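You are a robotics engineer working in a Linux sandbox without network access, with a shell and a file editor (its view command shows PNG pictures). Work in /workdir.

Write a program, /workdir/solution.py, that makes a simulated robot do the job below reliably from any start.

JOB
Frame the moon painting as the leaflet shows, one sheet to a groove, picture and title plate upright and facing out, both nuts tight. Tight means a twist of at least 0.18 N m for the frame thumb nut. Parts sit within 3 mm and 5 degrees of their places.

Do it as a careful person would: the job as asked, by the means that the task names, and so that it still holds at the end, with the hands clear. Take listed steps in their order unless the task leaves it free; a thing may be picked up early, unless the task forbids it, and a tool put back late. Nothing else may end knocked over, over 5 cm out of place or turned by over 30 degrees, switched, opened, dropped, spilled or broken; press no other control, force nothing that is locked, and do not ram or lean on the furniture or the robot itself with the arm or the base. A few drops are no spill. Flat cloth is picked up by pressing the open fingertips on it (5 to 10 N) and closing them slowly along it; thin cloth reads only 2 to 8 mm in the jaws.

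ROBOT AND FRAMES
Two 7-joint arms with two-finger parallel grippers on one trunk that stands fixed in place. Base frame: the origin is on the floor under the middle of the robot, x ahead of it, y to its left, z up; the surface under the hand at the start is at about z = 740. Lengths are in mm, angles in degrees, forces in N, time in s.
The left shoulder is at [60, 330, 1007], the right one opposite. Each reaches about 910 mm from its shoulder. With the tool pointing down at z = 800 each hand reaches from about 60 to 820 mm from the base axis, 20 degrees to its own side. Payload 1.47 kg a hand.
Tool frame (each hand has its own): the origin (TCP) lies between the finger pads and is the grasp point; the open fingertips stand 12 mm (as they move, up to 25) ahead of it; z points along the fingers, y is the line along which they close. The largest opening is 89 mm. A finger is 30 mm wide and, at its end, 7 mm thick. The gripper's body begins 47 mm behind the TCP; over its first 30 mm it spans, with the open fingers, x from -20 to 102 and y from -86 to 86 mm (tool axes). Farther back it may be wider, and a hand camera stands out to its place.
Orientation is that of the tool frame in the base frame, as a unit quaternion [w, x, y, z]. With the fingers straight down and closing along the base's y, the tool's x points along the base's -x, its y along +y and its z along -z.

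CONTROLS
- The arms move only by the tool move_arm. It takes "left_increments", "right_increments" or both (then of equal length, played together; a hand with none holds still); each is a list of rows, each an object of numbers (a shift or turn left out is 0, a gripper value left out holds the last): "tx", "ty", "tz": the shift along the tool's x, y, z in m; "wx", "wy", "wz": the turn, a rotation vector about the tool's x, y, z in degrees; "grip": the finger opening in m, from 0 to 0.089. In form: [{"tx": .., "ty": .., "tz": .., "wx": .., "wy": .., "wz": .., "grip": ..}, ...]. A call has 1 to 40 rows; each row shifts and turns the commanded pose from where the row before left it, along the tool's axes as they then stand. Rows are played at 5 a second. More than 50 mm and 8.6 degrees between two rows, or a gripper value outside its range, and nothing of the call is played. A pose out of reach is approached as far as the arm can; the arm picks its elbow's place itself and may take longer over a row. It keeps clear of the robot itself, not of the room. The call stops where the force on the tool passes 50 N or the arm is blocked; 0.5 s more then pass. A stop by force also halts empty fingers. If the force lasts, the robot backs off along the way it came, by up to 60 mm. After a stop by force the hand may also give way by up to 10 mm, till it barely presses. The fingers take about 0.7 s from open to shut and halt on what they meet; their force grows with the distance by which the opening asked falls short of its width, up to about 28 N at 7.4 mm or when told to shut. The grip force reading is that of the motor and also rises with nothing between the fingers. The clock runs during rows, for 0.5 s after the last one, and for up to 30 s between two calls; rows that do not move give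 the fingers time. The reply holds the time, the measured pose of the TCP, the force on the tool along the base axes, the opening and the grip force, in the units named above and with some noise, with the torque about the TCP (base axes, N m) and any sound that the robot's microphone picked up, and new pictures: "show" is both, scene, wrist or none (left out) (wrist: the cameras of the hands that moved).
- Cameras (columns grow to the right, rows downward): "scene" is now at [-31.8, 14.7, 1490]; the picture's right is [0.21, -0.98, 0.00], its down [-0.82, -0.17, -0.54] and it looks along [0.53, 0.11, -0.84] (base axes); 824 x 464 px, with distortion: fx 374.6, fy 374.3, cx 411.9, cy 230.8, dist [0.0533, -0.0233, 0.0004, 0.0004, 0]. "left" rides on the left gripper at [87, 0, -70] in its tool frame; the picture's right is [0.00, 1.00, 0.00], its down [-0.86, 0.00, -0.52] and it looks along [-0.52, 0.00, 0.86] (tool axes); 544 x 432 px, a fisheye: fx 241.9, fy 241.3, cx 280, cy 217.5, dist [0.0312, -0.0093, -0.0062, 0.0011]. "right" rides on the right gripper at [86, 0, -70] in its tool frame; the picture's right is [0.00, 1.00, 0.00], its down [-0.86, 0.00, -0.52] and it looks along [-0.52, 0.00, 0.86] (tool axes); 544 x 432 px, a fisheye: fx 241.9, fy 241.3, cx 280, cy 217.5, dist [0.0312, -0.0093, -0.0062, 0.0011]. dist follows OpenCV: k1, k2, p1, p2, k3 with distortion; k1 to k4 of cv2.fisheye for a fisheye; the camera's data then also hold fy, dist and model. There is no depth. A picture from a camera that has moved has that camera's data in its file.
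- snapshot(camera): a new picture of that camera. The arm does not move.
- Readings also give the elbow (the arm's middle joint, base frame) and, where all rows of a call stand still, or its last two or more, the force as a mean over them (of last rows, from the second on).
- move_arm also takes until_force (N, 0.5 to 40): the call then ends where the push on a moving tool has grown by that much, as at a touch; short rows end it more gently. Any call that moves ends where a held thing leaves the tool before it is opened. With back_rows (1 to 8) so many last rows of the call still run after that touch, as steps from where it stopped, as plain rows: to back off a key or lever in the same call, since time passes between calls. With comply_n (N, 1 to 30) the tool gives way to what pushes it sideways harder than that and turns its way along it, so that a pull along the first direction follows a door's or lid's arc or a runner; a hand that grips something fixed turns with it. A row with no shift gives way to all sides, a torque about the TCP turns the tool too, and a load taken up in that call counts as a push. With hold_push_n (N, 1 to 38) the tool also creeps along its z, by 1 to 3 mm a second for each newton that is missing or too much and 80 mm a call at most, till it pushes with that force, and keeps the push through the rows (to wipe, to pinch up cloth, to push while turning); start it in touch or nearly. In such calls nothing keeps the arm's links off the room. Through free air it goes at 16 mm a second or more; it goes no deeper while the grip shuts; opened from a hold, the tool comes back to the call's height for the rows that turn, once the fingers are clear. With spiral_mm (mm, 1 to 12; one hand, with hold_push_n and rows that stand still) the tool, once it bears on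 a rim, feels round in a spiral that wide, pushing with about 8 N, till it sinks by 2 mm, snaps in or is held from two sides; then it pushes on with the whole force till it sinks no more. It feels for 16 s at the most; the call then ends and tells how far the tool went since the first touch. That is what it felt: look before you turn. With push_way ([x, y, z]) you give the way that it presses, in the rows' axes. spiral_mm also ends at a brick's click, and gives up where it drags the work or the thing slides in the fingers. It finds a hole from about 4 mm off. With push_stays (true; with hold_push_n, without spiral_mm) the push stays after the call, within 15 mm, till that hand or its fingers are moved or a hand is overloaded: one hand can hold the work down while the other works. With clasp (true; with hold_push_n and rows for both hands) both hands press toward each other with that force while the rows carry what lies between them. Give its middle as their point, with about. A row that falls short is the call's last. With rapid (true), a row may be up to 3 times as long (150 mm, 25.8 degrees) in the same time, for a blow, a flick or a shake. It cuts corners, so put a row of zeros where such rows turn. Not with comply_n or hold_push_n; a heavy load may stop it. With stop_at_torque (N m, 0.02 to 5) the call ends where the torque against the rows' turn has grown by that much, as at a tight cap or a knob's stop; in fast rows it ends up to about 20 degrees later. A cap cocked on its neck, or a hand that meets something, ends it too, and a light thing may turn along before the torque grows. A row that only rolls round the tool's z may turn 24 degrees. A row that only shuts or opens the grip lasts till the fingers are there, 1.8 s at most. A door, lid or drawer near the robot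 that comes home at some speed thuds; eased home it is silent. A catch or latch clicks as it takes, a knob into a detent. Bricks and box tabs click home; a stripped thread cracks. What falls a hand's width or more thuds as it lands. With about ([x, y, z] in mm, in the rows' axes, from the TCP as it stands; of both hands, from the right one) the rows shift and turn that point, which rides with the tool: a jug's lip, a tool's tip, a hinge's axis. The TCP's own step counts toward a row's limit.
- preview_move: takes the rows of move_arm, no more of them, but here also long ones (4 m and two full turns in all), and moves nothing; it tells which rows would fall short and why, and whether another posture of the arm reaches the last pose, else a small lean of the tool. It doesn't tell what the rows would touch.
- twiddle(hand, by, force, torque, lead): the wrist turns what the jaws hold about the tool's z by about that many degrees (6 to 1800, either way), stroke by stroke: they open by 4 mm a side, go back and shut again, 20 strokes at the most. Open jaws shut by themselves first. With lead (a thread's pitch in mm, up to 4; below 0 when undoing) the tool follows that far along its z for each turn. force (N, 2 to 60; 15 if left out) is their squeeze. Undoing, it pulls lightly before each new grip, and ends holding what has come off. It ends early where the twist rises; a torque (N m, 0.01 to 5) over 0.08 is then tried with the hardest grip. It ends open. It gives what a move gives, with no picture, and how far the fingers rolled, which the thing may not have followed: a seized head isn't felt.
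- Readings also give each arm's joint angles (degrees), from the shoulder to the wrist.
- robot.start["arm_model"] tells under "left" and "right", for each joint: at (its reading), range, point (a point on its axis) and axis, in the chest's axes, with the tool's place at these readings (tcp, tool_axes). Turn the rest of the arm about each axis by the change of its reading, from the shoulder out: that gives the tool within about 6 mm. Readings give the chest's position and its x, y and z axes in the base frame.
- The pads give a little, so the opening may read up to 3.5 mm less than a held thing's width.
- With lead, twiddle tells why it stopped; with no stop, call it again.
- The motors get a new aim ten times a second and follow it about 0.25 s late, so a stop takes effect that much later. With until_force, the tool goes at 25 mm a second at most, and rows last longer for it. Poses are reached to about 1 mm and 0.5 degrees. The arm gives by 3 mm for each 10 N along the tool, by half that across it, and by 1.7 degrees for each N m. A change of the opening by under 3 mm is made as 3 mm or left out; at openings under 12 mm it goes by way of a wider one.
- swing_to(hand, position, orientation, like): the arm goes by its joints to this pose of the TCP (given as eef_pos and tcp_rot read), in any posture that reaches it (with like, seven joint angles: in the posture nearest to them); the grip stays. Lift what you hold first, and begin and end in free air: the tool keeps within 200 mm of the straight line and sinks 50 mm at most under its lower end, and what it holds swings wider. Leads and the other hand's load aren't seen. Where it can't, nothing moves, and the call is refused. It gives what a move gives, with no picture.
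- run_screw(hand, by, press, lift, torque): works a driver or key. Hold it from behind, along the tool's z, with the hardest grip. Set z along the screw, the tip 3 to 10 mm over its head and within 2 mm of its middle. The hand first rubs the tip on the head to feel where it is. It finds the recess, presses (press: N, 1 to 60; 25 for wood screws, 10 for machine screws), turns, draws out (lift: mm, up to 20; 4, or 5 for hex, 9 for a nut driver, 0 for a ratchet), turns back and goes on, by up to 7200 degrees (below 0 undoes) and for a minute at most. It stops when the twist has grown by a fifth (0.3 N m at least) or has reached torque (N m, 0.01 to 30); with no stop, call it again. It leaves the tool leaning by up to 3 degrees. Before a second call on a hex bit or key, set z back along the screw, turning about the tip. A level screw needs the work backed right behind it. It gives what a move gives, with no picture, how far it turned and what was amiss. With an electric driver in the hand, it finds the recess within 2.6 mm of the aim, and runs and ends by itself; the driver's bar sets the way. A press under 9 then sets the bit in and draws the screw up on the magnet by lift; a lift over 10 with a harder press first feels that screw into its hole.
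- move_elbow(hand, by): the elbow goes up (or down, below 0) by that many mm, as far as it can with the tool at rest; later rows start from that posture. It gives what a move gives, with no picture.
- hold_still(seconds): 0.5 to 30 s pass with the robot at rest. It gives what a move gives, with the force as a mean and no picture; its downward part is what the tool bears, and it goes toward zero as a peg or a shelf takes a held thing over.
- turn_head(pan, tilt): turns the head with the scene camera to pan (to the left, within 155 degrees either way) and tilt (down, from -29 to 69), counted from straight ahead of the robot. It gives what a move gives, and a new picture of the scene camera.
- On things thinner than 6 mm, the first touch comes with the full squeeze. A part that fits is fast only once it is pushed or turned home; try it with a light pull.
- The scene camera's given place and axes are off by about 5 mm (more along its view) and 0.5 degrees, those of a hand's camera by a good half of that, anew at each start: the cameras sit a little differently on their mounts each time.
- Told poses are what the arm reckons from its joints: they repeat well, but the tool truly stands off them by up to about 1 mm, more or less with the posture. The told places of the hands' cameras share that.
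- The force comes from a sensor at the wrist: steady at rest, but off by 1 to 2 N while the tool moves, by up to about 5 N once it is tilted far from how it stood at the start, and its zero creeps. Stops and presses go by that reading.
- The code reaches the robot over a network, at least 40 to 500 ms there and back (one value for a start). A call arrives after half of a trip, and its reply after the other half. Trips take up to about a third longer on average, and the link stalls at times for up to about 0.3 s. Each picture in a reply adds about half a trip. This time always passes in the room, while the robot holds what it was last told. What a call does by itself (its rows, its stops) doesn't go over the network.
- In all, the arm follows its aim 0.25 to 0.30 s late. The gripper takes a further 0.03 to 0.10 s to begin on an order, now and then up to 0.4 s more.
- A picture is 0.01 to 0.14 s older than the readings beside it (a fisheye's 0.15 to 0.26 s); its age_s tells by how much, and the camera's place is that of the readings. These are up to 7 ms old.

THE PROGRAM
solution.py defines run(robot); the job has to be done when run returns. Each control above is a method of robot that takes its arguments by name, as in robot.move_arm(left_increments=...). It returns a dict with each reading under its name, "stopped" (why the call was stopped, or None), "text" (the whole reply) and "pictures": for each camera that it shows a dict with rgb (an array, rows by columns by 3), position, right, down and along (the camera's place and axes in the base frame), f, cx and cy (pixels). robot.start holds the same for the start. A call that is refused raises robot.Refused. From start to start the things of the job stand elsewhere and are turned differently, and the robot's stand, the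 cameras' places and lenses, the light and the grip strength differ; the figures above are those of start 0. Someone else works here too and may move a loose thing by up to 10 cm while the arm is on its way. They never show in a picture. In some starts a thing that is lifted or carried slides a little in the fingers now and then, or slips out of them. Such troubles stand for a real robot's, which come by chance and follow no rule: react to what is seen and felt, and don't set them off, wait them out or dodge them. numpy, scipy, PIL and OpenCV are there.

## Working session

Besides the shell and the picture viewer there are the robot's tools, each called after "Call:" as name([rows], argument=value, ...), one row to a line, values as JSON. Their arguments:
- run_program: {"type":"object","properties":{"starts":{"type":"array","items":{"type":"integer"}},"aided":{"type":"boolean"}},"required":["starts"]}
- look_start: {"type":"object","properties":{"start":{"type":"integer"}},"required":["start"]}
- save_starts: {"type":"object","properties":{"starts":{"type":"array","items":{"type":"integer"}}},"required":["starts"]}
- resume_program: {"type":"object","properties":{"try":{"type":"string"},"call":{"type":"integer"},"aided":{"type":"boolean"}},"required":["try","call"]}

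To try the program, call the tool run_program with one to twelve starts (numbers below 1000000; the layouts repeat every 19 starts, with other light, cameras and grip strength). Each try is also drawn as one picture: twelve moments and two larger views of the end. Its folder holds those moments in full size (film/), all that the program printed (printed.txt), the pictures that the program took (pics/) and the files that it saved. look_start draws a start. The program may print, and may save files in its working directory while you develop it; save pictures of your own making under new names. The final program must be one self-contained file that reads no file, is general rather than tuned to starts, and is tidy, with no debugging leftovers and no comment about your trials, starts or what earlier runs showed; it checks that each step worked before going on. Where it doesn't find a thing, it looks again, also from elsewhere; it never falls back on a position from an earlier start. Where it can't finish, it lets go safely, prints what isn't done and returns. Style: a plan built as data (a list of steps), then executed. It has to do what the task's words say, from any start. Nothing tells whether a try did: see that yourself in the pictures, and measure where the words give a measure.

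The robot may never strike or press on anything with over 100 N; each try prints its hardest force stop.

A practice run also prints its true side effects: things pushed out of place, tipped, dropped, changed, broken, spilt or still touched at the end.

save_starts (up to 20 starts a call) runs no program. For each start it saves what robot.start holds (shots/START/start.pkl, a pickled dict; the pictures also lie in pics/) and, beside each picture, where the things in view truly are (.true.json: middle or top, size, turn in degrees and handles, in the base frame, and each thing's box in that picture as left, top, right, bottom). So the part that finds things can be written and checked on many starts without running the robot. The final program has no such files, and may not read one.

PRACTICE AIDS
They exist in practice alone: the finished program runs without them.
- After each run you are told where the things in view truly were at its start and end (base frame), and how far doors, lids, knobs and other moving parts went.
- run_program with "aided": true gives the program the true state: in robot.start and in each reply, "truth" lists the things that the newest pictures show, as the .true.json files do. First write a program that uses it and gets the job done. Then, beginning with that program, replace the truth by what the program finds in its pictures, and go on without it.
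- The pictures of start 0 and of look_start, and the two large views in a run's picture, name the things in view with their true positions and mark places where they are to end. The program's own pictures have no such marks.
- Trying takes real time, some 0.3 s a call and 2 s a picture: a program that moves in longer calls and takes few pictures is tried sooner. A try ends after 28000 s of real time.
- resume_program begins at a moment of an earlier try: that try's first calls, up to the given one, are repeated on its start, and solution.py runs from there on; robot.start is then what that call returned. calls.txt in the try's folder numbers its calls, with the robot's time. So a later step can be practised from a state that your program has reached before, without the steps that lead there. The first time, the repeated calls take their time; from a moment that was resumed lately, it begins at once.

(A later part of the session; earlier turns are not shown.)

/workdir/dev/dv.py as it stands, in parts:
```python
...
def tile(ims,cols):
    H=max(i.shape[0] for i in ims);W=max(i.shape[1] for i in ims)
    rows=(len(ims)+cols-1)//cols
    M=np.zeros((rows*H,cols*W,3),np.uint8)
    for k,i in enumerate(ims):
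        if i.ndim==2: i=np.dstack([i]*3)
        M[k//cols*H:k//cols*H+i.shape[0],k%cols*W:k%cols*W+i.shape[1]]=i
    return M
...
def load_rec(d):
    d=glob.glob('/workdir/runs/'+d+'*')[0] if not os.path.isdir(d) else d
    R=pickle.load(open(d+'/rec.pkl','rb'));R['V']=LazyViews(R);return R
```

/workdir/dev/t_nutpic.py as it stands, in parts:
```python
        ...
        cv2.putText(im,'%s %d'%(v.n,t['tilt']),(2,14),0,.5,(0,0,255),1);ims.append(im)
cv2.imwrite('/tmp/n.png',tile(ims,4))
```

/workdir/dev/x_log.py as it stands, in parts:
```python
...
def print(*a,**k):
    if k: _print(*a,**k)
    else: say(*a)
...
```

Call:
run_program(starts=[79,80,81,82,83,84,85,86,87,88,89,90], aided=true)

```text
start 79: the program ran to its end; ended at 967 s after 348 calls; force stops 0; side effects: none; picture: runs/041_start79/film.png
truly, at the start (base frame, mm): frame foot middle [471.0, 204.0, 829.0], turned -90.0 degrees; grooved frame side middle [579.0, 298.0, 808.0], turned -168.0 degrees; grooved frame side middle [441.0, 25.0, 808.0], turned 64.0 degrees; backing board middle [501.0, 494.0, 808.0], turned -90.0 degrees; moon painting middle [396.0, -85.0, 808.0], turned -90.0 degrees; window mount middle [401.0, 495.0, 808.0], turned -90.0 degrees; acrylic pane middle [501.0, -86.0, 808.0], turned -90.0 degrees; frame top rail middle [356.0, 205.0, 759.0], turned -90.0 degrees; title plate middle [325.0, 15.0, 767.0], turned -90.0 degrees; frame thumb nut middle [384.0, 350.0, 759.0], turned -100.0 degrees; frame thumb nut middle [290.0, 97.0, 759.0], turned -7.0 degrees; picture frame board middle [441.0, 204.0, 757.0], turned -90.0 degrees; picture frame leaflet middle [762.0, 257.0, 873.0], turned -88.0 degrees
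truly, at the end (base frame, mm): frame foot middle [471.0, 205.0, 829.0], turned -90.0 degrees; grooved frame side middle [480.0, 286.0, 824.0], turned -90.0 degrees; grooved frame side middle [479.0, 123.0, 824.0], turned 90.0 degrees; moon painting middle [482.0, 205.0, 826.0], turned -90.0 degrees; window mount middle [476.0, 204.0, 826.0], turned -90.0 degrees; acrylic pane middle [470.0, 204.0, 826.0], turned -90.0 degrees; frame top rail middle [479.0, 205.0, 887.0], turned 90.0 degrees; title plate middle [439.0, 205.0, 779.0], turned -90.0 degrees; frame thumb nut middle [480.0, 288.0, 901.0], turned -72.0 degrees; frame thumb nut middle [479.0, 121.0, 901.0], turned -25.0 degrees
top rail: the rail is not where it was; looking again.

start 80: the program ran to its end; ended at 2218 s after 976 calls; force stops 0; side effects: none; picture: runs/041_start80/film.png
truly, at the start (base frame, mm): frame foot middle [465.0, 110.0, 829.0], turned -90.0 degrees; grooved frame side middle [563.0, 323.0, 808.0], turned 174.0 degrees; grooved frame side middle [499.0, -65.0, 808.0], turned 6.0 degrees; backing board middle [492.0, 400.0, 808.0], turned -90.0 degrees; moon painting middle [392.0, -180.0, 808.0], turned -90.0 degrees; window mount middle [392.0, 400.0, 808.0], turned -90.0 degrees; acrylic pane middle [497.0, -180.0, 808.0], turned -90.0 degrees; frame top rail middle [370.0, 76.0, 759.0], turned -94.0 degrees; title plate middle [320.0, -80.0, 767.0], turned -90.0 degrees; frame thumb nut middle [414.0, 284.0, 759.0], turned -105.0 degrees; frame thumb nut middle [263.0, -30.0, 749.0], turned -72.0 degrees; picture frame board middle [435.0, 110.0, 757.0], turned -90.0 degrees
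truly, at the end (base frame, mm): frame foot middle [465.0, 110.0, 829.0], turned -90.0 degrees; grooved frame side middle [519.0, 189.0, 810.0], turned -85.0 degrees; grooved frame side middle [510.0, -51.0, 764.0], turned -3.0 degrees; backing board middle [537.0, 95.0, 770.0], turned -81.0 degrees; moon painting middle [515.0, 91.0, 774.0], turned -76.0 degrees; window mount middle [307.0, 81.0, 804.0], turned -90.0 degrees; acrylic pane middle [267.0, 79.0, 752.0], turned -88.0 degrees; frame top rail middle [370.0, 76.0, 759.0], turned -94.0 degrees; title plate middle [320.0, -80.0, 767.0], turned -90.0 degrees; frame thumb nut middle [414.0, 284.0, 759.0], turned -105.0 degrees; frame thumb nut middle [262.0, -30.0, 749.0], turned -72.0 degrees
pane: the pane is not on its seat; looking again.
pane: the pane is not where it was; looking again.
pane: the pane is not where it was; looking again.
pane: the pane cannot be taken where it is; looking again.
pane: the pane is not where it was; looking again.
pane: the pane is not where it was; looking again.
pane: the pane is not where it was; looking again.
pane: the pane is not where it was; looking again.
pane: the pane is not where it was; looking again.
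pane: the pane is not where it was; looking again.
Stopped: the step "pane" keeps failing. Not done: pane, top rail, left nut, left nut tight, right nut, right nut tight, title plate.

start 81: the program ran to its end; ended at 1698 s after 622 calls; force stops 0; side effects: none; picture: runs/041_start81/film.png
truly, at the start (base frame, mm): frame foot middle [456.0, 88.0, 829.0], turned -90.0 degrees; grooved frame side middle [299.0, 312.0, 808.0], turned 98.0 degrees; grooved frame side middle [576.0, 124.0, 808.0], turned 85.0 degrees; backing board middle [485.0, 378.0, 808.0], turned -90.0 degrees; moon painting middle [380.0, -201.0, 808.0], turned -90.0 degrees; window mount middle [385.0, 379.0, 808.0], turned -90.0 degrees; acrylic pane middle [486.0, -202.0, 808.0], turned -90.0 degrees; frame top rail middle [341.0, 89.0, 759.0], turned -90.0 degrees; title plate middle [309.0, -101.0, 767.0], turned -90.0 degrees; frame thumb nut middle [364.0, 235.0, 759.0], turned -34.0 degrees; frame thumb nut middle [258.0, 76.0, 753.0], turned -34.0 degrees; picture frame board middle [426.0, 88.0, 757.0], turned -90.0 degrees; picture frame leaflet middle [740.0, 118.0, 873.0], turned -91.0 degrees
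truly, at the end (base frame, mm): frame foot middle [458.0, 89.0, 829.0], turned -91.0 degrees; grooved frame side middle [467.0, 170.0, 824.0], turned -91.0 degrees; grooved frame side middle [465.0, 7.0, 824.0], turned 89.0 degrees; moon painting middle [470.0, 88.0, 826.0], turned -91.0 degrees; window mount middle [463.0, 89.0, 826.0], turned -91.0 degrees; acrylic pane middle [456.0, 89.0, 826.0], turned -91.0 degrees; frame top rail middle [466.0, 88.0, 887.0], turned -90.0 degrees; title plate middle [426.0, 89.0, 779.0], turned -90.0 degrees; frame thumb nut middle [467.0, 172.0, 901.0], turned -36.0 degrees; frame thumb nut middle [465.0, 5.0, 901.0], turned -178.0 degrees
right side: it slipped out of the left hand; looking again.
backing board: it slipped out of the left hand; looking again.
painting: it slipped out of the right hand; looking again.

start 82: the program ran to its end; ended at 3795 s after 1654 calls; force stops 0; side effects: none; picture: runs/041_start82/film.png
truly, at the start (base frame, mm): frame foot middle [516.0, 165.0, 829.0], turned -89.0 degrees; grooved frame side middle [624.0, 196.0, 808.0], turned 159.0 degrees; grooved frame side middle [553.0, 12.0, 808.0], turned -2.0 degrees; backing board middle [537.0, 455.0, 808.0], turned -89.0 degrees; moon painting middle [448.0, -126.0, 808.0], turned -89.0 degrees; window mount middle [438.0, 453.0, 808.0], turned -89.0 degrees; acrylic pane middle [553.0, -125.0, 808.0], turned -89.0 degrees; frame top rail middle [401.0, 163.0, 759.0], turned -89.0 degrees; title plate middle [374.0, -28.0, 767.0], turned -89.0 degrees; frame thumb nut middle [434.0, 325.0, 759.0], turned -133.0 degrees; frame thumb nut middle [656.0, 113.0, 751.0], turned 86.0 degrees; picture frame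 board middle [486.0, 164.0, 757.0], turned -89.0 degrees
truly, at the end (base frame, mm): frame foot middle [518.0, 166.0, 829.0], turned -90.0 degrees; grooved frame side middle [525.0, 247.0, 824.0], turned -90.0 degrees; grooved frame side middle [526.0, 85.0, 824.0], turned 90.0 degrees; moon painting middle [529.0, 166.0, 826.0], turned -90.0 degrees; window mount middle [523.0, 167.0, 826.0], turned -90.0 degrees; acrylic pane middle [516.0, 167.0, 826.0], turned -90.0 degrees; frame top rail middle [526.0, 166.0, 887.0], turned 90.0 degrees; title plate middle [374.0, -28.0, 767.0], turned -89.0 degrees; frame thumb nut middle [525.0, 250.0, 901.0], turned -150.0 degrees; frame thumb nut middle [169.0, 17.0, 53.0], turned -138.0 degrees
right side: it slipped out of the left hand; looking again.
right side: it slipped out of the left hand; looking again.
mount: it slipped out of the left hand; looking again.
right nut: it slipped out of the left hand; looking again.
right nut: no nut is to be seen; looking again.
right nut: no nut is to be seen; looking again.
right nut: no nut is to be seen; looking again.
right nut: no nut is to be seen; looking again.
right nut: no nut is to be seen; looking again.
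right nut: no nut is to be seen; looking again.
right nut: no nut is to be seen; looking again.
right nut: no nut is to be seen; looking again.
right nut: no nut is to be seen; looking again.
Stopped: the step "right nut" keeps failing. Not done: right nut, right nut tight, title plate.

start 83: the program ran to its end; ended at 1579 s after 508 calls; force stops 0; side effects: none; picture: runs/041_start83/film.png
truly, at the start (base frame, mm): frame foot middle [515.0, 218.0, 829.0], turned -91.0 degrees; grooved frame side middle [689.0, 102.0, 785.0], turned 166.0 degrees; grooved frame side middle [342.0, 206.0, 808.0], turned -149.0 degrees; backing board middle [546.0, 508.0, 808.0], turned -91.0 degrees; moon painting middle [439.0, -71.0, 808.0], turned -91.0 degrees; window mount middle [446.0, 509.0, 808.0], turned -91.0 degrees; acrylic pane middle [544.0, -72.0, 808.0], turned -91.0 degrees; frame top rail middle [400.0, 219.0, 759.0], turned -91.0 degrees; title plate middle [368.0, 30.0, 767.0], turned -91.0 degrees; frame thumb nut middle [413.0, 371.0, 759.0], turned 83.0 degrees; frame thumb nut middle [507.0, 16.0, 759.0], turned 99.0 degrees; picture frame board middle [485.0, 218.0, 757.0], turned -91.0 degrees
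truly, at the end (base frame, mm): frame foot middle [518.0, 219.0, 829.0], turned -92.0 degrees; grooved frame side middle [524.0, 137.0, 824.0], turned 88.0 degrees; grooved frame side middle [529.0, 300.0, 824.0], turned -92.0 degrees; moon painting middle [529.0, 217.0, 826.0], turned -92.0 degrees; window mount middle [523.0, 218.0, 826.0], turned -92.0 degrees; acrylic pane middle [517.0, 218.0, 826.0], turned -92.0 degrees; frame top rail middle [527.0, 218.0, 887.0], turned -92.0 degrees; title plate middle [487.0, 219.0, 779.0], turned -92.0 degrees; frame thumb nut middle [529.0, 302.0, 901.0], turned 62.0 degrees; frame thumb nut middle [524.0, 135.0, 901.0], turned -35.0 degrees
painting: it slipped out of the left hand; looking again.
title plate: it slipped out of the right hand; looking again.

start 84: the program ran to its end; ended at 1609 s after 551 calls; force stops 0; side effects: none; picture: runs/041_start84/film.png
truly, at the start (base frame, mm): frame foot middle [412.0, 159.0, 829.0], turned -90.0 degrees; grooved frame side middle [240.0, 359.0, 808.0], turned -53.0 degrees; grooved frame side middle [598.0, 91.0, 762.0], turned -116.0 degrees; backing board middle [438.0, 449.0, 808.0], turned -90.0 degrees; moon painting middle [340.0, -131.0, 808.0], turned -90.0 degrees; window mount middle [338.0, 449.0, 808.0], turned -90.0 degrees; acrylic pane middle [445.0, -131.0, 808.0], turned -90.0 degrees; frame top rail middle [299.0, 167.0, 759.0], turned -109.0 degrees; title plate middle [267.0, -32.0, 767.0], turned -90.0 degrees; frame thumb nut middle [342.0, 315.0, 759.0], turned -112.0 degrees; frame thumb nut middle [529.0, 256.0, 759.0], turned 143.0 degrees; picture frame board middle [382.0, 159.0, 757.0], turned -90.0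 degrees; picture frame leaflet middle [734.0, 171.0, 873.0], turned -80.0 degrees
truly, at the end (base frame, mm): frame foot middle [413.0, 160.0, 829.0], turned -89.0 degrees; grooved frame side middle [420.0, 241.0, 824.0], turned -89.0 degrees; grooved frame side middle [423.0, 78.0, 824.0], turned 90.0 degrees; moon painting middle [425.0, 160.0, 826.0], turned -89.0 degrees; window mount middle [418.0, 160.0, 826.0], turned -89.0 degrees; acrylic pane middle [412.0, 160.0, 826.0], turned -89.0 degrees; frame top rail middle [421.0, 160.0, 887.0], turned 91.0 degrees; title plate middle [382.0, 160.0, 779.0], turned -89.0 degrees; frame thumb nut middle [420.0, 243.0, 901.0], turned -129.0 degrees; frame thumb nut middle [423.0, 76.0, 901.0], turned 125.0 degrees
right side: it slipped out of the right hand; looking again.
painting: it slipped out of the left hand; looking again.
pane: it slipped out of the left hand; looking again.

start 85: the program ran to its end; ended at 873 s after 303 calls; force stops 0; side effects: none; picture: runs/041_start85/film.png
truly, at the start (base frame, mm): frame foot middle [520.0, 135.0, 829.0], turned -93.0 degrees; grooved frame side middle [396.0, 353.0, 808.0], turned 33.0 degrees; grooved frame side middle [614.0, 14.0, 808.0], turned -39.0 degrees; backing board middle [560.0, 424.0, 808.0], turned -93.0 degrees; moon painting middle [434.0, -151.0, 808.0], turned -93.0 degrees; window mount middle [460.0, 428.0, 808.0], turned -93.0 degrees; acrylic pane middle [540.0, -156.0, 808.0], turned -93.0 degrees; frame top rail middle [405.0, 140.0, 759.0], turned -93.0 degrees; title plate middle [367.0, -48.0, 767.0], turned -93.0 degrees; frame thumb nut middle [471.0, 289.0, 759.0], turned 88.0 degrees; frame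 thumb nut middle [325.0, -22.0, 759.0], turned 128.0 degrees; picture frame board middle [490.0, 137.0, 757.0], turned -93.0 degrees
truly, at the end (base frame, mm): frame foot middle [521.0, 136.0, 829.0], turned -93.0 degrees; grooved frame side middle [534.0, 217.0, 824.0], turned -93.0 degrees; grooved frame side middle [524.0, 54.0, 824.0], turned 87.0 degrees; moon painting middle [532.0, 135.0, 826.0], turned -93.0 degrees; window mount middle [526.0, 135.0, 826.0], turned -93.0 degrees; acrylic pane middle [520.0, 136.0, 826.0], turned -93.0 degrees; frame top rail middle [529.0, 135.0, 887.0], turned -93.0 degrees; title plate middle [489.0, 138.0, 779.0], turned -93.0 degrees; frame thumb nut middle [524.0, 52.0, 901.0], turned 131.0 degrees; frame thumb nut middle [534.0, 219.0, 901.0], turned 107.0 degrees

start 86: the program ran to its end; ended at 899 s after 311 calls; force stops 0; side effects: none; picture: runs/041_start86/film.png
truly, at the start (base frame, mm): frame foot middle [513.0, 130.0, 829.0], turned -91.0 degrees; grooved frame side middle [604.0, 241.0, 808.0], turned 31.0 degrees; grooved frame side middle [376.0, 23.0, 808.0], turned 128.0 degrees; backing board middle [545.0, 420.0, 808.0], turned -91.0 degrees; moon painting middle [435.0, -158.0, 808.0], turned -91.0 degrees; window mount middle [445.0, 422.0, 808.0], turned -91.0 degrees; acrylic pane middle [541.0, -160.0, 808.0], turned -91.0 degrees; frame top rail middle [392.0, 168.0, 759.0], turned 67.0 degrees; title plate middle [365.0, -57.0, 767.0], turned -91.0 degrees; frame thumb nut middle [510.0, 270.0, 759.0], turned -17.0 degrees; frame thumb nut middle [506.0, -25.0, 759.0], turned -106.0 degrees; picture frame board middle [483.0, 131.0, 757.0], turned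 -91.0 degrees; picture frame leaflet middle [764.0, 131.0, 873.0], turned -91.0 degrees
truly, at the end (base frame, mm): frame foot middle [515.0, 129.0, 829.0], turned -91.0 degrees; grooved frame side middle [520.0, 48.0, 824.0], turned 89.0 degrees; grooved frame side middle [525.0, 211.0, 824.0], turned -91.0 degrees; moon painting middle [526.0, 130.0, 826.0], turned -91.0 degrees; window mount middle [519.0, 129.0, 826.0], turned -91.0 degrees; acrylic pane middle [512.0, 129.0, 826.0], turned -91.0 degrees; frame top rail middle [523.0, 130.0, 887.0], turned 88.0 degrees; title plate middle [483.0, 131.0, 779.0], turned -92.0 degrees; frame thumb nut middle [521.0, 46.0, 901.0], turned -49.0 degrees; frame thumb nut middle [525.0, 213.0, 901.0], turned -106.0 degrees

start 87: the program ran to its end; ended at 3807 s after 2142 calls; force stops 0; side effects: none; picture: runs/041_start87/film.png
truly, at the start (base frame, mm): frame foot middle [526.0, 264.0, 829.0], turned -89.0 degrees; grooved frame side middle [550.0, 105.0, 808.0], turned -134.0 degrees; grooved frame side middle [346.0, 231.0, 808.0], turned -102.0 degrees; backing board middle [549.0, 554.0, 808.0], turned -89.0 degrees; moon painting middle [457.0, -27.0, 808.0], turned -89.0 degrees; window mount middle [449.0, 553.0, 808.0], turned -89.0 degrees; acrylic pane middle [562.0, -26.0, 808.0], turned -89.0 degrees; frame top rail middle [411.0, 262.0, 759.0], turned -89.0 degrees; title plate middle [383.0, 72.0, 767.0], turned -89.0 degrees; frame thumb nut middle [417.0, 426.0, 759.0], turned 162.0 degrees; frame thumb nut middle [628.0, 182.0, 759.0], turned 41.0 degrees; picture frame board middle [496.0, 263.0, 757.0], turned -89.0 degrees; picture frame leaflet middle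 [821.0, 332.0, 873.0], turned -80.0 degrees
truly, at the end (base frame, mm): frame foot middle [526.0, 282.0, 829.0], turned -87.0 degrees; grooved frame side middle [537.0, 201.0, 824.0], turned 93.0 degrees; grooved frame side middle [530.0, 363.0, 824.0], turned -88.0 degrees; moon painting middle [536.0, 283.0, 826.0], turned -87.0 degrees; window mount middle [530.0, 282.0, 826.0], turned -87.0 degrees; acrylic pane middle [523.0, 282.0, 826.0], turned -87.0 degrees; frame top rail middle [534.0, 282.0, 887.0], turned 93.0 degrees; title plate middle [384.0, 72.0, 767.0], turned -89.0 degrees; frame thumb nut middle [579.0, 278.0, 765.0], turned 88.0 degrees; frame thumb nut middle [520.0, 372.0, 907.0], turned 32.0 degrees
backing board: it slipped out of the left hand; looking again.
left nut tight: the nut is not on its seat; looking again.
left nut: the nut does not go in; looking again.
left nut: the nut does not go in; looking again.
left nut: the nut does not go in; looking again.
left nut: the nut does not go in; looking again.
left nut: the nut does not go in; looking again.
left nut: it slipped out of the left hand; looking again.
left nut tight: the nut is not on its seat; looking again.
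left nut: the nut cannot be taken where it is; looking again.
left nut: the nut cannot be taken where it is; looking again.
Stopped: the step "left nut" keeps failing. Not done: left nut, left nut tight, right nut, right nut tight, title plate.

start 88: the program ran to its end; ended at 1580 s after 551 calls; force stops 0; side effects: none; picture: runs/041_start88/film.png
truly, at the start (base frame, mm): frame foot middle [410.0, 253.0, 829.0], turned -91.0 degrees; grooved frame side middle [238.0, 380.0, 808.0], turned -91.0 degrees; grooved frame side middle [527.0, 295.0, 808.0], turned -107.0 degrees; backing board middle [443.0, 543.0, 808.0], turned -91.0 degrees; moon painting middle [332.0, -35.0, 808.0], turned -91.0 degrees; window mount middle [343.0, 545.0, 808.0], turned -91.0 degrees; acrylic pane middle [437.0, -37.0, 808.0], turned -91.0 degrees; frame top rail middle [295.0, 255.0, 759.0], turned -91.0 degrees; title plate middle [262.0, 66.0, 767.0], turned -91.0 degrees; frame thumb nut middle [389.0, 433.0, 759.0], turned 12.0 degrees; frame thumb nut middle [517.0, 218.0, 759.0], turned 127.0 degrees; picture frame board middle [380.0, 254.0, 757.0], turned -91.0 degrees; picture frame leaflet middle [707.0, 149.0, 873.0], turned -78.0 degrees
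truly, at the end (base frame, mm): frame foot middle [409.0, 255.0, 829.0], turned -92.0 degrees; grooved frame side middle [420.0, 336.0, 824.0], turned -92.0 degrees; grooved frame side middle [413.0, 174.0, 824.0], turned 87.0 degrees; moon painting middle [420.0, 255.0, 826.0], turned -93.0 degrees; window mount middle [413.0, 256.0, 826.0], turned -92.0 degrees; acrylic pane middle [407.0, 255.0, 826.0], turned -93.0 degrees; frame top rail middle [417.0, 255.0, 887.0], turned -92.0 degrees; title plate middle [377.0, 257.0, 779.0], turned -92.0 degrees; frame thumb nut middle [420.0, 338.0, 901.0], turned -12.0 degrees; frame thumb nut middle [413.0, 171.0, 901.0], turned 53.0 degrees
left nut: the nut is not where it was; looking again.
right nut: it slipped out of the left hand; looking again.
right nut: it slipped out of the left hand; looking again.
title plate: it slipped out of the right hand; looking again.

start 89: the program ran to its end; ended at 905 s after 309 calls; force stops 0; side effects: none; picture: runs/041_start89/film.png
truly, at the start (base frame, mm): frame foot middle [423.0, 167.0, 829.0], turned -91.0 degrees; grooved frame side middle [538.0, 200.0, 808.0], turned -111.0 degrees; grooved frame side middle [501.0, 118.0, 808.0], turned -35.0 degrees; backing board middle [456.0, 457.0, 808.0], turned -91.0 degrees; moon painting middle [343.0, -121.0, 808.0], turned -91.0 degrees; window mount middle [356.0, 459.0, 808.0], turned -91.0 degrees; acrylic pane middle [449.0, -123.0, 808.0], turned -91.0 degrees; frame top rail middle [308.0, 170.0, 759.0], turned -91.0 degrees; title plate middle [274.0, -19.0, 767.0], turned -91.0 degrees; frame thumb nut middle [376.0, 334.0, 759.0], turned -91.0 degrees; frame thumb nut middle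 [245.0, 229.0, 759.0], turned 141.0 degrees; picture frame board middle [393.0, 168.0, 757.0], turned -91.0 degrees; picture frame leaflet middle [712.0, 218.0, 873.0], turned -93.0 degrees
truly, at the end (base frame, mm): frame foot middle [423.0, 168.0, 829.0], turned -92.0 degrees; grooved frame side middle [434.0, 249.0, 824.0], turned -91.0 degrees; grooved frame side middle [429.0, 86.0, 824.0], turned 89.0 degrees; moon painting middle [434.0, 168.0, 826.0], turned -92.0 degrees; window mount middle [428.0, 168.0, 826.0], turned -92.0 degrees; acrylic pane middle [421.0, 168.0, 826.0], turned -92.0 degrees; frame top rail middle [431.0, 168.0, 887.0], turned -92.0 degrees; title plate middle [391.0, 168.0, 779.0], turned -92.0 degrees; frame thumb nut middle [429.0, 84.0, 901.0], turned -66.0 degrees; frame thumb nut middle [434.0, 251.0, 901.0], turned 125.0 degrees

start 90: the program ran to its end; ended at 1040 s after 305 calls; force stops 0; side effects: none; picture: runs/041_start90/film.png
truly, at the start (base frame, mm): frame foot middle [415.0, 104.0, 829.0], turned -90.0 degrees; grooved frame side middle [498.0, 385.0, 808.0], turned -120.0 degrees; grooved frame side middle [393.0, -64.0, 808.0], turned -113.0 degrees; backing board middle [443.0, 394.0, 808.0], turned -90.0 degrees; moon painting middle [342.0, -186.0, 808.0], turned -90.0 degrees; window mount middle [343.0, 394.0, 808.0], turned -90.0 degrees; acrylic pane middle [447.0, -186.0, 808.0], turned -90.0 degrees; frame top rail middle [294.0, 64.0, 759.0], turned -97.0 degrees; title plate middle [270.0, -86.0, 767.0], turned -90.0 degrees; frame thumb nut middle [316.0, 195.0, 759.0], turned 134.0 degrees; frame thumb nut middle [531.0, 95.0, 759.0], turned -118.0 degrees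; picture frame board middle [385.0, 104.0, 757.0], turned -90.0 degrees; picture frame leaflet middle [699.0, 115.0, 873.0], turned -96.0 degrees
truly, at the end (base frame, mm): frame foot middle [416.0, 102.0, 829.0], turned -91.0 degrees; grooved frame side middle [422.0, 20.0, 824.0], turned 88.0 degrees; grooved frame side middle [425.0, 183.0, 824.0], turned -90.0 degrees; moon painting middle [427.0, 102.0, 826.0], turned -91.0 degrees; window mount middle [421.0, 102.0, 826.0], turned -91.0 degrees; acrylic pane middle [414.0, 102.0, 826.0], turned -91.0 degrees; frame top rail middle [423.0, 102.0, 887.0], turned -91.0 degrees; title plate middle [384.0, 103.0, 779.0], turned -91.0 degrees; frame thumb nut middle [425.0, 185.0, 901.0], turned 117.0 degrees; frame thumb nut middle [422.0, 18.0, 901.0], turned 136.0 degrees
```

```bash
cd /workdir; cat dev/lg.sh; grep -n "TAKE\|LOWER\|SAY\|shows_seated\|BEARS" runs/041_start80/log.txt | cut -c1-190 | head -60
```

```text
#!/bin/bash
# lg.sh run [from [to]]: short log
awk -v a=${2:-28} -v b=${3:-9999} '{n=substr($1,2)+0; if(n>=a&&n<=b||$1!~/^\[/)print}' /workdir/runs/$1/log.txt | grep -v "move 2  p" | sed -E 's/ +/ /g; s/\[ /[/g; s/ \]/]/g; s/-0\.([] ])/0\1/g; s/ elb [0-9]+//; s/stopped in row/row/' | cut -c1-${W:-150}
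67:[28] TAKE side left lean 0>0 slant 0 op 60  w 36 cost 0.0 at [128.1 213.1  56.1] tilt 0 to [37.9 81.6 72. ] t0 cpu 31
80:[43] LOWER side True aim [-0. -0.] at [ 0.1 -1.4  0.2] turn [ 0.1 -0.2 -0.2]
82:[46] foot/shows_seated FOOT v [15] sup 0.89 n 236 d [-0.6  0.5 -0.2] 0.4 err [-0.5 -0.  -1.7] tilt 0.0/0
83:[46] shows_seated SIDE v [15] sup 0.87 n 97 d [-0.1 -1.5  0.3] 0.2 err [ 0.5 -0.9 -1.4] tilt 0.2/0
84:[46] TAKE side left lean 0>0 slant 0 op 49  w 25 cost 1.5 at [  64.2 -174.8   56.1] tilt 0 to [ 35.9 -82.4  71.8] t0 cpu 32
96:[60] LOWER side True aim [0. 0.] at [1.5 0.1 1. ] turn [-0.  -0.2  0. ]
98:[63] foot/shows_seated FOOT v [19] sup 0.92 n 193 d [ 0.9 -0.6 -0.1] 0.4 err [-0.1 -0.6 -1.6] tilt 0.0/0
99:[63] shows_seated SIDE v [19] sup 0.82 n 101 d [-0.   0.4  0.4] 0.2 err [-0.8 -0.1 -1.2] tilt 0.3/0
100:[63] TAKE backing board left lean 0>0 slant 0 op 28  w 2 cost 0.0 at [ 57.2 289.8  56.5] tilt 4 to [47.3 -1.2 73.9] t0 cpu 32
109:[76] LOWER backing board False aim [ 0. -0.] at [  1.    0.5 107.2] turn [ 0.3 -0.1  0.1]
110:[77] BEARS 75 [0.6, -0.3, 2.0, 0.15, 0.02, -0.02]
115:[81] LOWER backing board True aim [-0.8 -0.5] at [-0.5 -0.3 13.9] turn [ 0.1 -0.   0.2]
117:[84] foot/shows_seated FOOT v [24] sup 0.94 n 192 d [ 0.  -0.2  0.1] 0.1 err [ 0.2 -0.5 -1.4] tilt 0.0/0
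118:[84] shows_seated SHEET v [24] sup 1.00 n 52 d [-0.1  0.  -0. ] 0.1 err [-0.2  0.5 -1.4] tilt 0.0/0
119:[84] shows_seated SHEET v [24] sup 0.20 n 52 d [-0.1  0.   0. ] 0.0 err [-6.7  0.5 -1.4] tilt 0.0/0
120:[85] TAKE painting right lean 10>10 slant 0 op 28  w 2 cost 0.0 at [ -43.2 -289.6   56.8] tilt 3 to [41.1 -1.  74.1] t0 cpu 33
129:[98] LOWER painting True aim [0. 0.] at [-0.3  0.3 16.3] turn [ 0.  -0.2  0.1]
131:[101] foot/shows_seated FOOT v [28] sup 0.79 n 167 d [-0.2 -0.4  0. ] 0.1 err [-1.5 -0.2 -2.5] tilt 0.0/1
132:[101] foot/shows_seated FOOT v [28] sup 0.76 n 174 d [0.1 0.3 0. ] 2.0 err [-1.5 -0.2 -2.4] tilt 0.0/1
133:[101] foot/shows_seated FOOT v [28] sup 0.79 n 170 d [-0.1 -0.4  0. ] 1.9 err [-1.5 -0.3 -2.4] tilt 0.0/1
134:[101] foot/shows_seated FOOT v [28] sup 0.32 n 175 d [-1.   0.3  0. ] 0.0 err [-2.6 -0.5 -2.5] tilt 0.0/1
135:[101] foot/shows_seated FOOT v [28] sup 0.40 n 178 d [0.3 0.3 0. ] 1.4 err [-1.1  0.8 -2.5] tilt 0.0/1
136:[101] shows_seated SHEET v [28] sup 0.44 n 54 d [ 1.3  0.  -0. ] 0.5 err [11.1 -0.2 -5.5] tilt 0.4/1
137:[101] shows_seated SHEET v [28] sup 0.31 n 54 d [ 0. -0. -0.] 0.0 err [ 3.3 -0.2 -5.5] tilt 0.0/1
138:[102] TAKE mount left lean 0>0 slant 0 op 28  w 2 cost 0.0 at [-42.1 290.   56.6] tilt 2 to [34.9 -0.6 74. ] t0 cpu 33
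151:[115] LOWER mount True aim [0. 0.] at [-0.8 -0.  15.2] turn [0.1 0.  0.1]
153:[118] foot/shows_seated FOOT v [32] sup 0.73 n 197 d [-0.2 -0.1 -0.1] 0.0 err [ 0.1 -0.5 -1.6] tilt 0.0/0
154:[118] foot/shows_seated FOOT v [32] sup 0.76 n 186 d [-0.   0.2 -0.1] 2.0 err [ 0.1 -0.5 -1.6] tilt 0.0/0
155:[118] foot/shows_seated FOOT v [32] sup 0.73 n 197 d [ 0.1 -0.1 -0.1] 2.0 err [ 0.1 -0.5 -1.6] tilt 0.0/0
156:[118] foot/shows_seated FOOT v [32] sup 0.48 n 186 d [-0.1  0.6  0. ] 2.3 err [ 0.1 -0.2 -1.5] tilt 0.0/0
157:[118] foot/shows_seated FOOT v [32] sup 0.29 n 181 d [ 0.6  0.2 -0. ] 0.9 err [ 0.6 -0.  -1.6] tilt 0.0/0
158:[118] shows_seated SHEET v [32] sup 0.30 n 53 d [ 0.5 -0.   0. ] 0.3 err [ 5.4 -0.6 -4.5] tilt 0.1/0
159:[118] shows_seated SHEET v [32] sup 0.21 n 52 d [ 0.1 -0.  -0. ] 0.0 err [-1.5 -0.5 -4.6] tilt 0.0/0
164:[133] foot/shows_seated FOOT v [33, 34, 35] sup 0.68 n 610 d [0.6 0.2 0.1] 0.1 err [ 0.7 -0.4 -1.4] tilt 0.1/0
165:[133] foot/shows_seated FOOT v [33, 34, 35] sup 0.69 n 598 d [ 0.  -1.4  0. ] 2.0 err [ 0.8 -0.4 -1.4] tilt 0.1/0
166:[133] foot/shows_seated FOOT v [33, 34, 35] sup 0.68 n 598 d [0.  1.5 0.1] 2.0 err [ 0.8 -0.4 -1.4] tilt 0.1/0
167:[133] foot/shows_seated FOOT v [33, 34, 35] sup 0.37 n 585 d [ 0.2 -2.1  0. ] 1.9 err [ 0.9  0.5 -1.4] tilt 0.1/0
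168:[133] foot/shows_seated FOOT v [33, 34, 35] sup 0.32 n 583 d [0.3 2.  0. ] 1.1 err [ 0.9 -1.4 -1.4] tilt 0.1/0
169:[133] shows_seated SHEET v [33, 34, 35] sup 0.30 n 135 d [ 0.5 -0.  -1.3] 0.4 err [ 6.  -0.4 -5.7] tilt 0.3/0
170:[133] shows_seated SHEET v [33, 34, 35] sup 0.17 n 184 d [-0.   0.  -0.2] 0.1 err [-1.  -0.4 -4.6] tilt 0.1/0
171:[133] TAKE pane right lean 0>0 slant 0 op 28  w 2 cost 0.0 at [  62.2 -289.3   57. ] tilt 2 to [28.7 -0.8 74.1] t0 cpu 35
184:[146] LOWER pane True aim [-0.  0.] at [-0.7 -0.1 14.6] turn [ 0.2 -0.2  0.3]
186:[149] foot/shows_seated FOOT v [40] sup 0.77 n 181 d [-0.2  0.4  0. ] 0.0 err [ 0.7  0.3 -1.5] tilt 0.0/0
187:[149] foot/shows_seated FOOT v [40] sup 0.75 n 193 d [ 0.  -0.2  0. ] 1.9 err [ 0.7  0.2 -1.5] tilt 0.0/0
188:[149] foot/shows_seated FOOT v [40] sup 0.76 n 180 d [-0.   0.1  0. ] 1.9 err [ 0.7  0.3 -1.5] tilt 0.0/0
189:[149] foot/shows_seated FOOT v [40] sup 0.29 n 183 d [-0.3  0.6 -0. ] 0.6 err [ 0.3  1.  -1.5] tilt 0.0/0
190:[149] foot/shows_seated FOOT v [40] sup 0.31 n 189 d [-0.   0.1  0. ] 0.9 err [ 0.7  0.2 -1.5] tilt 0.0/0
191:[149] shows_seated SHEET v [40] sup 0.16 n 55 d [ 0.8 -0.   0. ] 0.2 err [-0.2  0.3 -4.5] tilt 0.2/0
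192:[149] shows_seated SHEET v [40] sup 0.17 n 52 d [ 0. -0. -0.] 0.0 err [-7.5  0.3 -4.5] tilt 0.0/0
197:[163] foot/shows_seated FOOT v [41, 42, 43] sup 0.74 n 600 d [-0.  -0.2 -0. ] 0.2 err [ 0.7 -0.  -1.5] tilt 0.0/0
198:[163] foot/shows_seated FOOT v [41, 42, 43] sup 0.74 n 611 d [ 0.  -1.7 -0. ] 2.0 err [ 0.7  0.  -1.5] tilt 0.0/0
199:[163] foot/shows_seated FOOT v [41, 42, 43] sup 0.74 n 605 d [ 0.   1.7 -0. ] 2.0 err [ 0.7 -0.  -1.5] tilt 0.0/0
200:[163] foot/shows_seated FOOT v [41, 42, 43] sup 0.30 n 612 d [ 0.1 -1.4 -0.1] 0.9 err [ 0.7  2.1 -1.6] tilt 0.0/0
201:[163] foot/shows_seated FOOT v [41, 42, 43] sup 0.31 n 606 d [-0.3  2.2 -0.1] 1.2 err [ 0.2 -1.2 -1.6] tilt 0.0/0
202:[163] shows_seated SHEET v [41, 42, 43] sup 0.25 n 134 d [ 1.8 -0.  -2.1] 0.5 err [ 0.7 -0.  -6.6] tilt 0.4/0
203:[163] shows_seated SHEET v [41, 42, 43] sup 0.17 n 227 d [-0.1  0.3 -0.3] 0.0 err [-7.7  0.3 -4.8] tilt 0.0/0
204:[163] SAY pane: the pane is not on its seat; looking again.
383:[230] SAY pane: the pane is not where it was; looking again.
512:[295] SAY pane: the pane is not where it was; looking again.
638:[334] SAY pane: the pane cannot be taken where it is; looking again.
```

View /workdir/runs/041_start80/film.png

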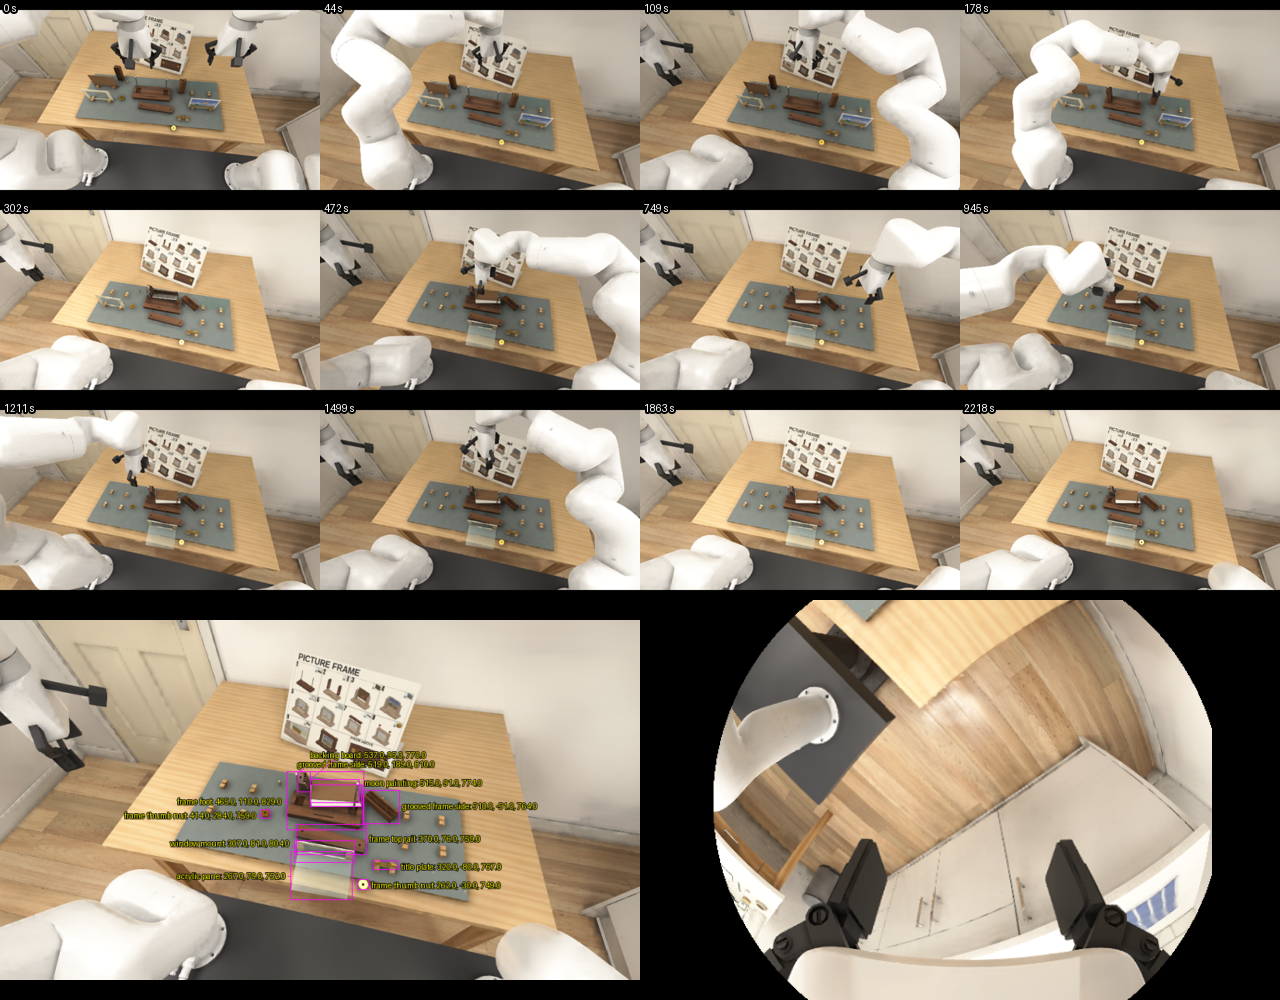

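```bash
cd /workdir; W=190 dev/lg.sh 041_start80 85 101; sed -n '84,104p' runs/041_start80/all.txt | cut -c1-150; cd dev; python3 - <<'EOF'
from dv import *
R=load_rec('041_start80');V=R['V']
ims=[]
for n in (24,27,28,31,32,33):
    v=V[n];im=v.rgb[:,:,::-1].copy();cv2.putText(im,'%d %s t%.0f'%(n,v.why,v.t),(2,14),0,.5,(0,0,255),1);ims.append(im)
    print(n,[(t['name'][-8:],t['centre'],t['tilt']) for t in v.truth if 'side' in t['name'] or 'foot' in t['name'] or 'paint' in t['name'] or 'backing' in t['name']])
cv2.imwrite('/tmp/n.png',tile(ims,3))
EOF
```

```text
[85] TAKE painting right lean 10>10 slant 0 op 28 w 2 cost 0.0 at [-43.2 -289.6 56.8] tilt 3 to [41.1 -1. 74.1] t0 cpu 33
[90] stand painting [25, 26] sup [0.86, 0.51, 0.41] d [-0.6 -0.2 0] err [0.9 0.6 -0.7] tilt 4.2/5
[92] t273 r move 7 until_=5 p [395.8 -181.2 872.6] F [0.1 0.4 -0.3] T [-0.07, 0.0, 0.01] op 27.7 
[96] t282 r move 3 until_=4 p [475.4 107.3 1004.3] F [0.2 0.6 -0.5] T [-0.09, 0.02, -0.01] op 2.5 
[97] foot/line_up FOOT v [27] sup 0.93 n 186 d [0.5 0.7 0.] 0.0 err [0.7 0.2 -1.5] tilt 0.0/0
[97] held v 27 sup 0.81 n 38 x1 d [0 0.6 0] [0 0. 0.1] err [0.9 0.1 -1.3] tilt 0.0/0
[98] t291 r move 33 until_=3.5 p [475.9 108.6 905.9] F [0.9 0.7 1.1] T [-0.08, 0.01, -0.02] op 2.5 
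[98] LOWER painting True aim [0. 0.] at [-0.3 0.3 16.3] turn [0. -0.2 0.1]
[101] foot/shows_seated FOOT v [28] sup 0.79 n 167 d [-0.2 -0.4 0.] 0.1 err [-1.5 -0.2 -2.5] tilt 0.0/1
[101] foot/shows_seated FOOT v [28] sup 0.76 n 174 d [0.1 0.3 0.] 2.0 err [-1.5 -0.2 -2.4] tilt 0.0/1
[101] foot/shows_seated FOOT v [28] sup 0.79 n 170 d [-0.1 -0.4 0.] 1.9 err [-1.5 -0.3 -2.4] tilt 0.0/1
[101] foot/shows_seated FOOT v [28] sup 0.32 n 175 d [-1. 0.3 0.] 0.0 err [-2.6 -0.5 -2.5] tilt 0.0/1
[101] foot/shows_seated FOOT v [28] sup 0.40 n 178 d [0.3 0.3 0.] 1.4 err [-1.1 0.8 -2.5] tilt 0.0/1
[101] shows_seated SHEET v [28] sup 0.44 n 54 d [1.3 0. 0] 0.5 err [11.1 -0.2 -5.5] tilt 0.4/1
[101] shows_seated SHEET v [28] sup 0.31 n 54 d [0. 0 0] 0.0 err [3.3 -0.2 -5.5] tilt 0.0/1
84 l stay look 1 [482.5, 109.6, 950.7] [0.13, -0.13, 89.92] [30.0, 2.0, -2.0, 117.0, -0.0, 61.0, -62.0]
85 l follow travel 24 [281.9, 571.9, 1095.9] [-0.14, 0.43, 129.94] [3.0, -38.0, -35.0, 121.0, -20.0, 91.0, -76.0]
86 r stay grip 2 [281.5, -570.6, 1096.9] [-0.0, -0.0, -129.84] [3.0, -38.0, -34.0, 122.0, -20.0, 91.0, -76.0]
87 r follow travel 22 [336.0, -181.7, 924.2] [7.77, 7.77, -89.67] [26.0, -32.0, -4.0, 155.0, 9.0, 54.0, -72.0]
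88 r stay look 1 [335.8, -181.8, 924.4] [7.77, 7.77, -89.67] [26.0, -32.0, -4.0, 155.0, 9.0, 54.0, -72.0]
89 r follow travel 4 [395.5, -181.3, 924.4] [7.77, 7.77, -89.67] [26.0, -19.0, -6.0, 145.0, 9.0, 52.0, -76.0]
90 r stay look 1 [395.3, -181.4, 924.5] [7.77, 7.77, -89.67] [26.0, -20.0, -6.0, 145.0, 9.0, 51.0, -76.0]
91 r follow settle 4 [395.8, -181.5, 899.6] [7.77, 7.77, -89.67] [26.0, -17.0, -7.0, 147.0, 10.0, 47.0, -77.0]
92 r follow touch 7 [395.8, -181.2, 872.6] [7.77, 7.77, -89.67] [27.0, -14.0, -7.0, 149.0, 12.0, 42.0, -79.0]
93 r stay grip 2 [395.7, -181.3, 872.6] [7.77, 7.77, -89.67] [27.0, -14.0, -7.0, 149.0, 12.0, 42.0, -79.0]
94 r follow move 4 [395.5, -181.8, 902.0] [7.77, 7.77, -89.67] [26.0, -17.0, -7.0, 147.0, 10.0, 47.0, -77.0]
95 r follow travel 20 [475.0, 108.1, 1020.9] [7.77, 7.9, -89.67] [37.0, 20.0, 9.0, 85.0, 4.0, 68.0, -46.0]
96 r follow settle 3 [475.4, 107.3, 1004.3] [7.77, 7.77, -89.67] [36.0, 20.0, 9.0, 88.0, 4.0, 66.0, -47.0]
97 r stay look 1 [475.3, 107.3, 1004.8] [7.77, 7.77, -89.67] [36.0, 20.0, 9.0, 88.0, 4.0, 66.0, -47.0]
98 r follow lower 33 [475.9, 108.6, 905.9] [7.9, 7.65, -89.84] [36.0, 24.0, 10.0, 98.0, 4.0, 51.0, -48.0]
99 r stay grip 2 [475.1, 109.1, 904.5] [7.64, 7.64, -89.76] [36.0, 24.0, 10.0, 98.0, 4.0, 51.0, -48.0]
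100 r rise let_go 4 [475.2, 108.5, 953.4] [7.65, 7.9, -89.84] [36.0, 22.0, 10.0, 94.0, 4.0, 58.0, -47.0]
101 r stay look 1 [475.2, 108.5, 953.1] [7.65, 7.9, -89.84] [36.0, 22.0, 10.0, 94.0, 4.0, 58.0, -47.0]
102 r follow travel 30 [280.1, -569.2, 1097.2] [0.29, -0.14, -129.95] [5.0, -39.0, -35.0, 122.0, -21.0, 92.0, -74.0]
103 l stay grip 2 [282.1, 571.9, 1095.6] [-0.14, 0.43, 129.94] [3.0, -38.0, -35.0, 122.0, -20.0, 91.0, -76.0]
104 l follow travel 16 [333.9, 400.7, 923.8] [0.38, -0.13, 89.84] [17.0, -40.0, -29.0, 155.0, -21.0, 64.0, -86.0]
24 [('ame foot', [465.0, 110.0, 829.0], 0), ('ame side', [473.0, 191.0, 824.0], 0), ('ame side', [473.0, 28.0, 824.0], 0), ('ng board', [483.0, 109.0, 826.0], 0), ('painting', [391.0, -180.0, 808.0], 5)]
27 [('ame foot', [465.0, 110.0, 829.0], 0), ('ame side', [473.0, 191.0, 824.0], 0), ('ame side', [473.0, 28.0, 824.0], 0), ('ng board', [483.0, 109.0, 826.0], 0), ('painting', [475.0, 109.0, 941.0], 0)]
28 [('ame foot', [467.0, 110.0, 830.0], 1), ('ame side', [476.0, 191.0, 871.0], 2), ('ame side', [476.0, 28.0, 871.0], 2), ('ng board', [486.0, 109.0, 874.0], 3), ('painting', [480.0, 110.0, 885.0], 1)]
31 [('ame foot', [465.0, 110.0, 829.0], 0), ('ame side', [516.0, 195.0, 811.0], 24), ('ame side', [510.0, -51.0, 764.0], 90), ('ng board', [532.0, 104.0, 799.0], 27), ('painting', [511.0, 102.0, 787.0], 50)]
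32 [('ame foot', [465.0, 110.0, 829.0], 0), ('ame side', [519.0, 189.0, 810.0], 27), ('ame side', [510.0, -51.0, 764.0], 90), ('ng board', [536.0, 99.0, 770.0], 74), ('painting', [527.0, 99.0, 770.0], 74)]
33 [('ame foot', [465.0, 110.0, 829.0], 0), ('ame side', [519.0, 189.0, 810.0], 27), ('ame side', [510.0, -51.0, 764.0], 90), ('ng board', [536.0, 99.0, 770.0], 74), ('painting', [527.0, 99.0, 770.0], 74)]
```

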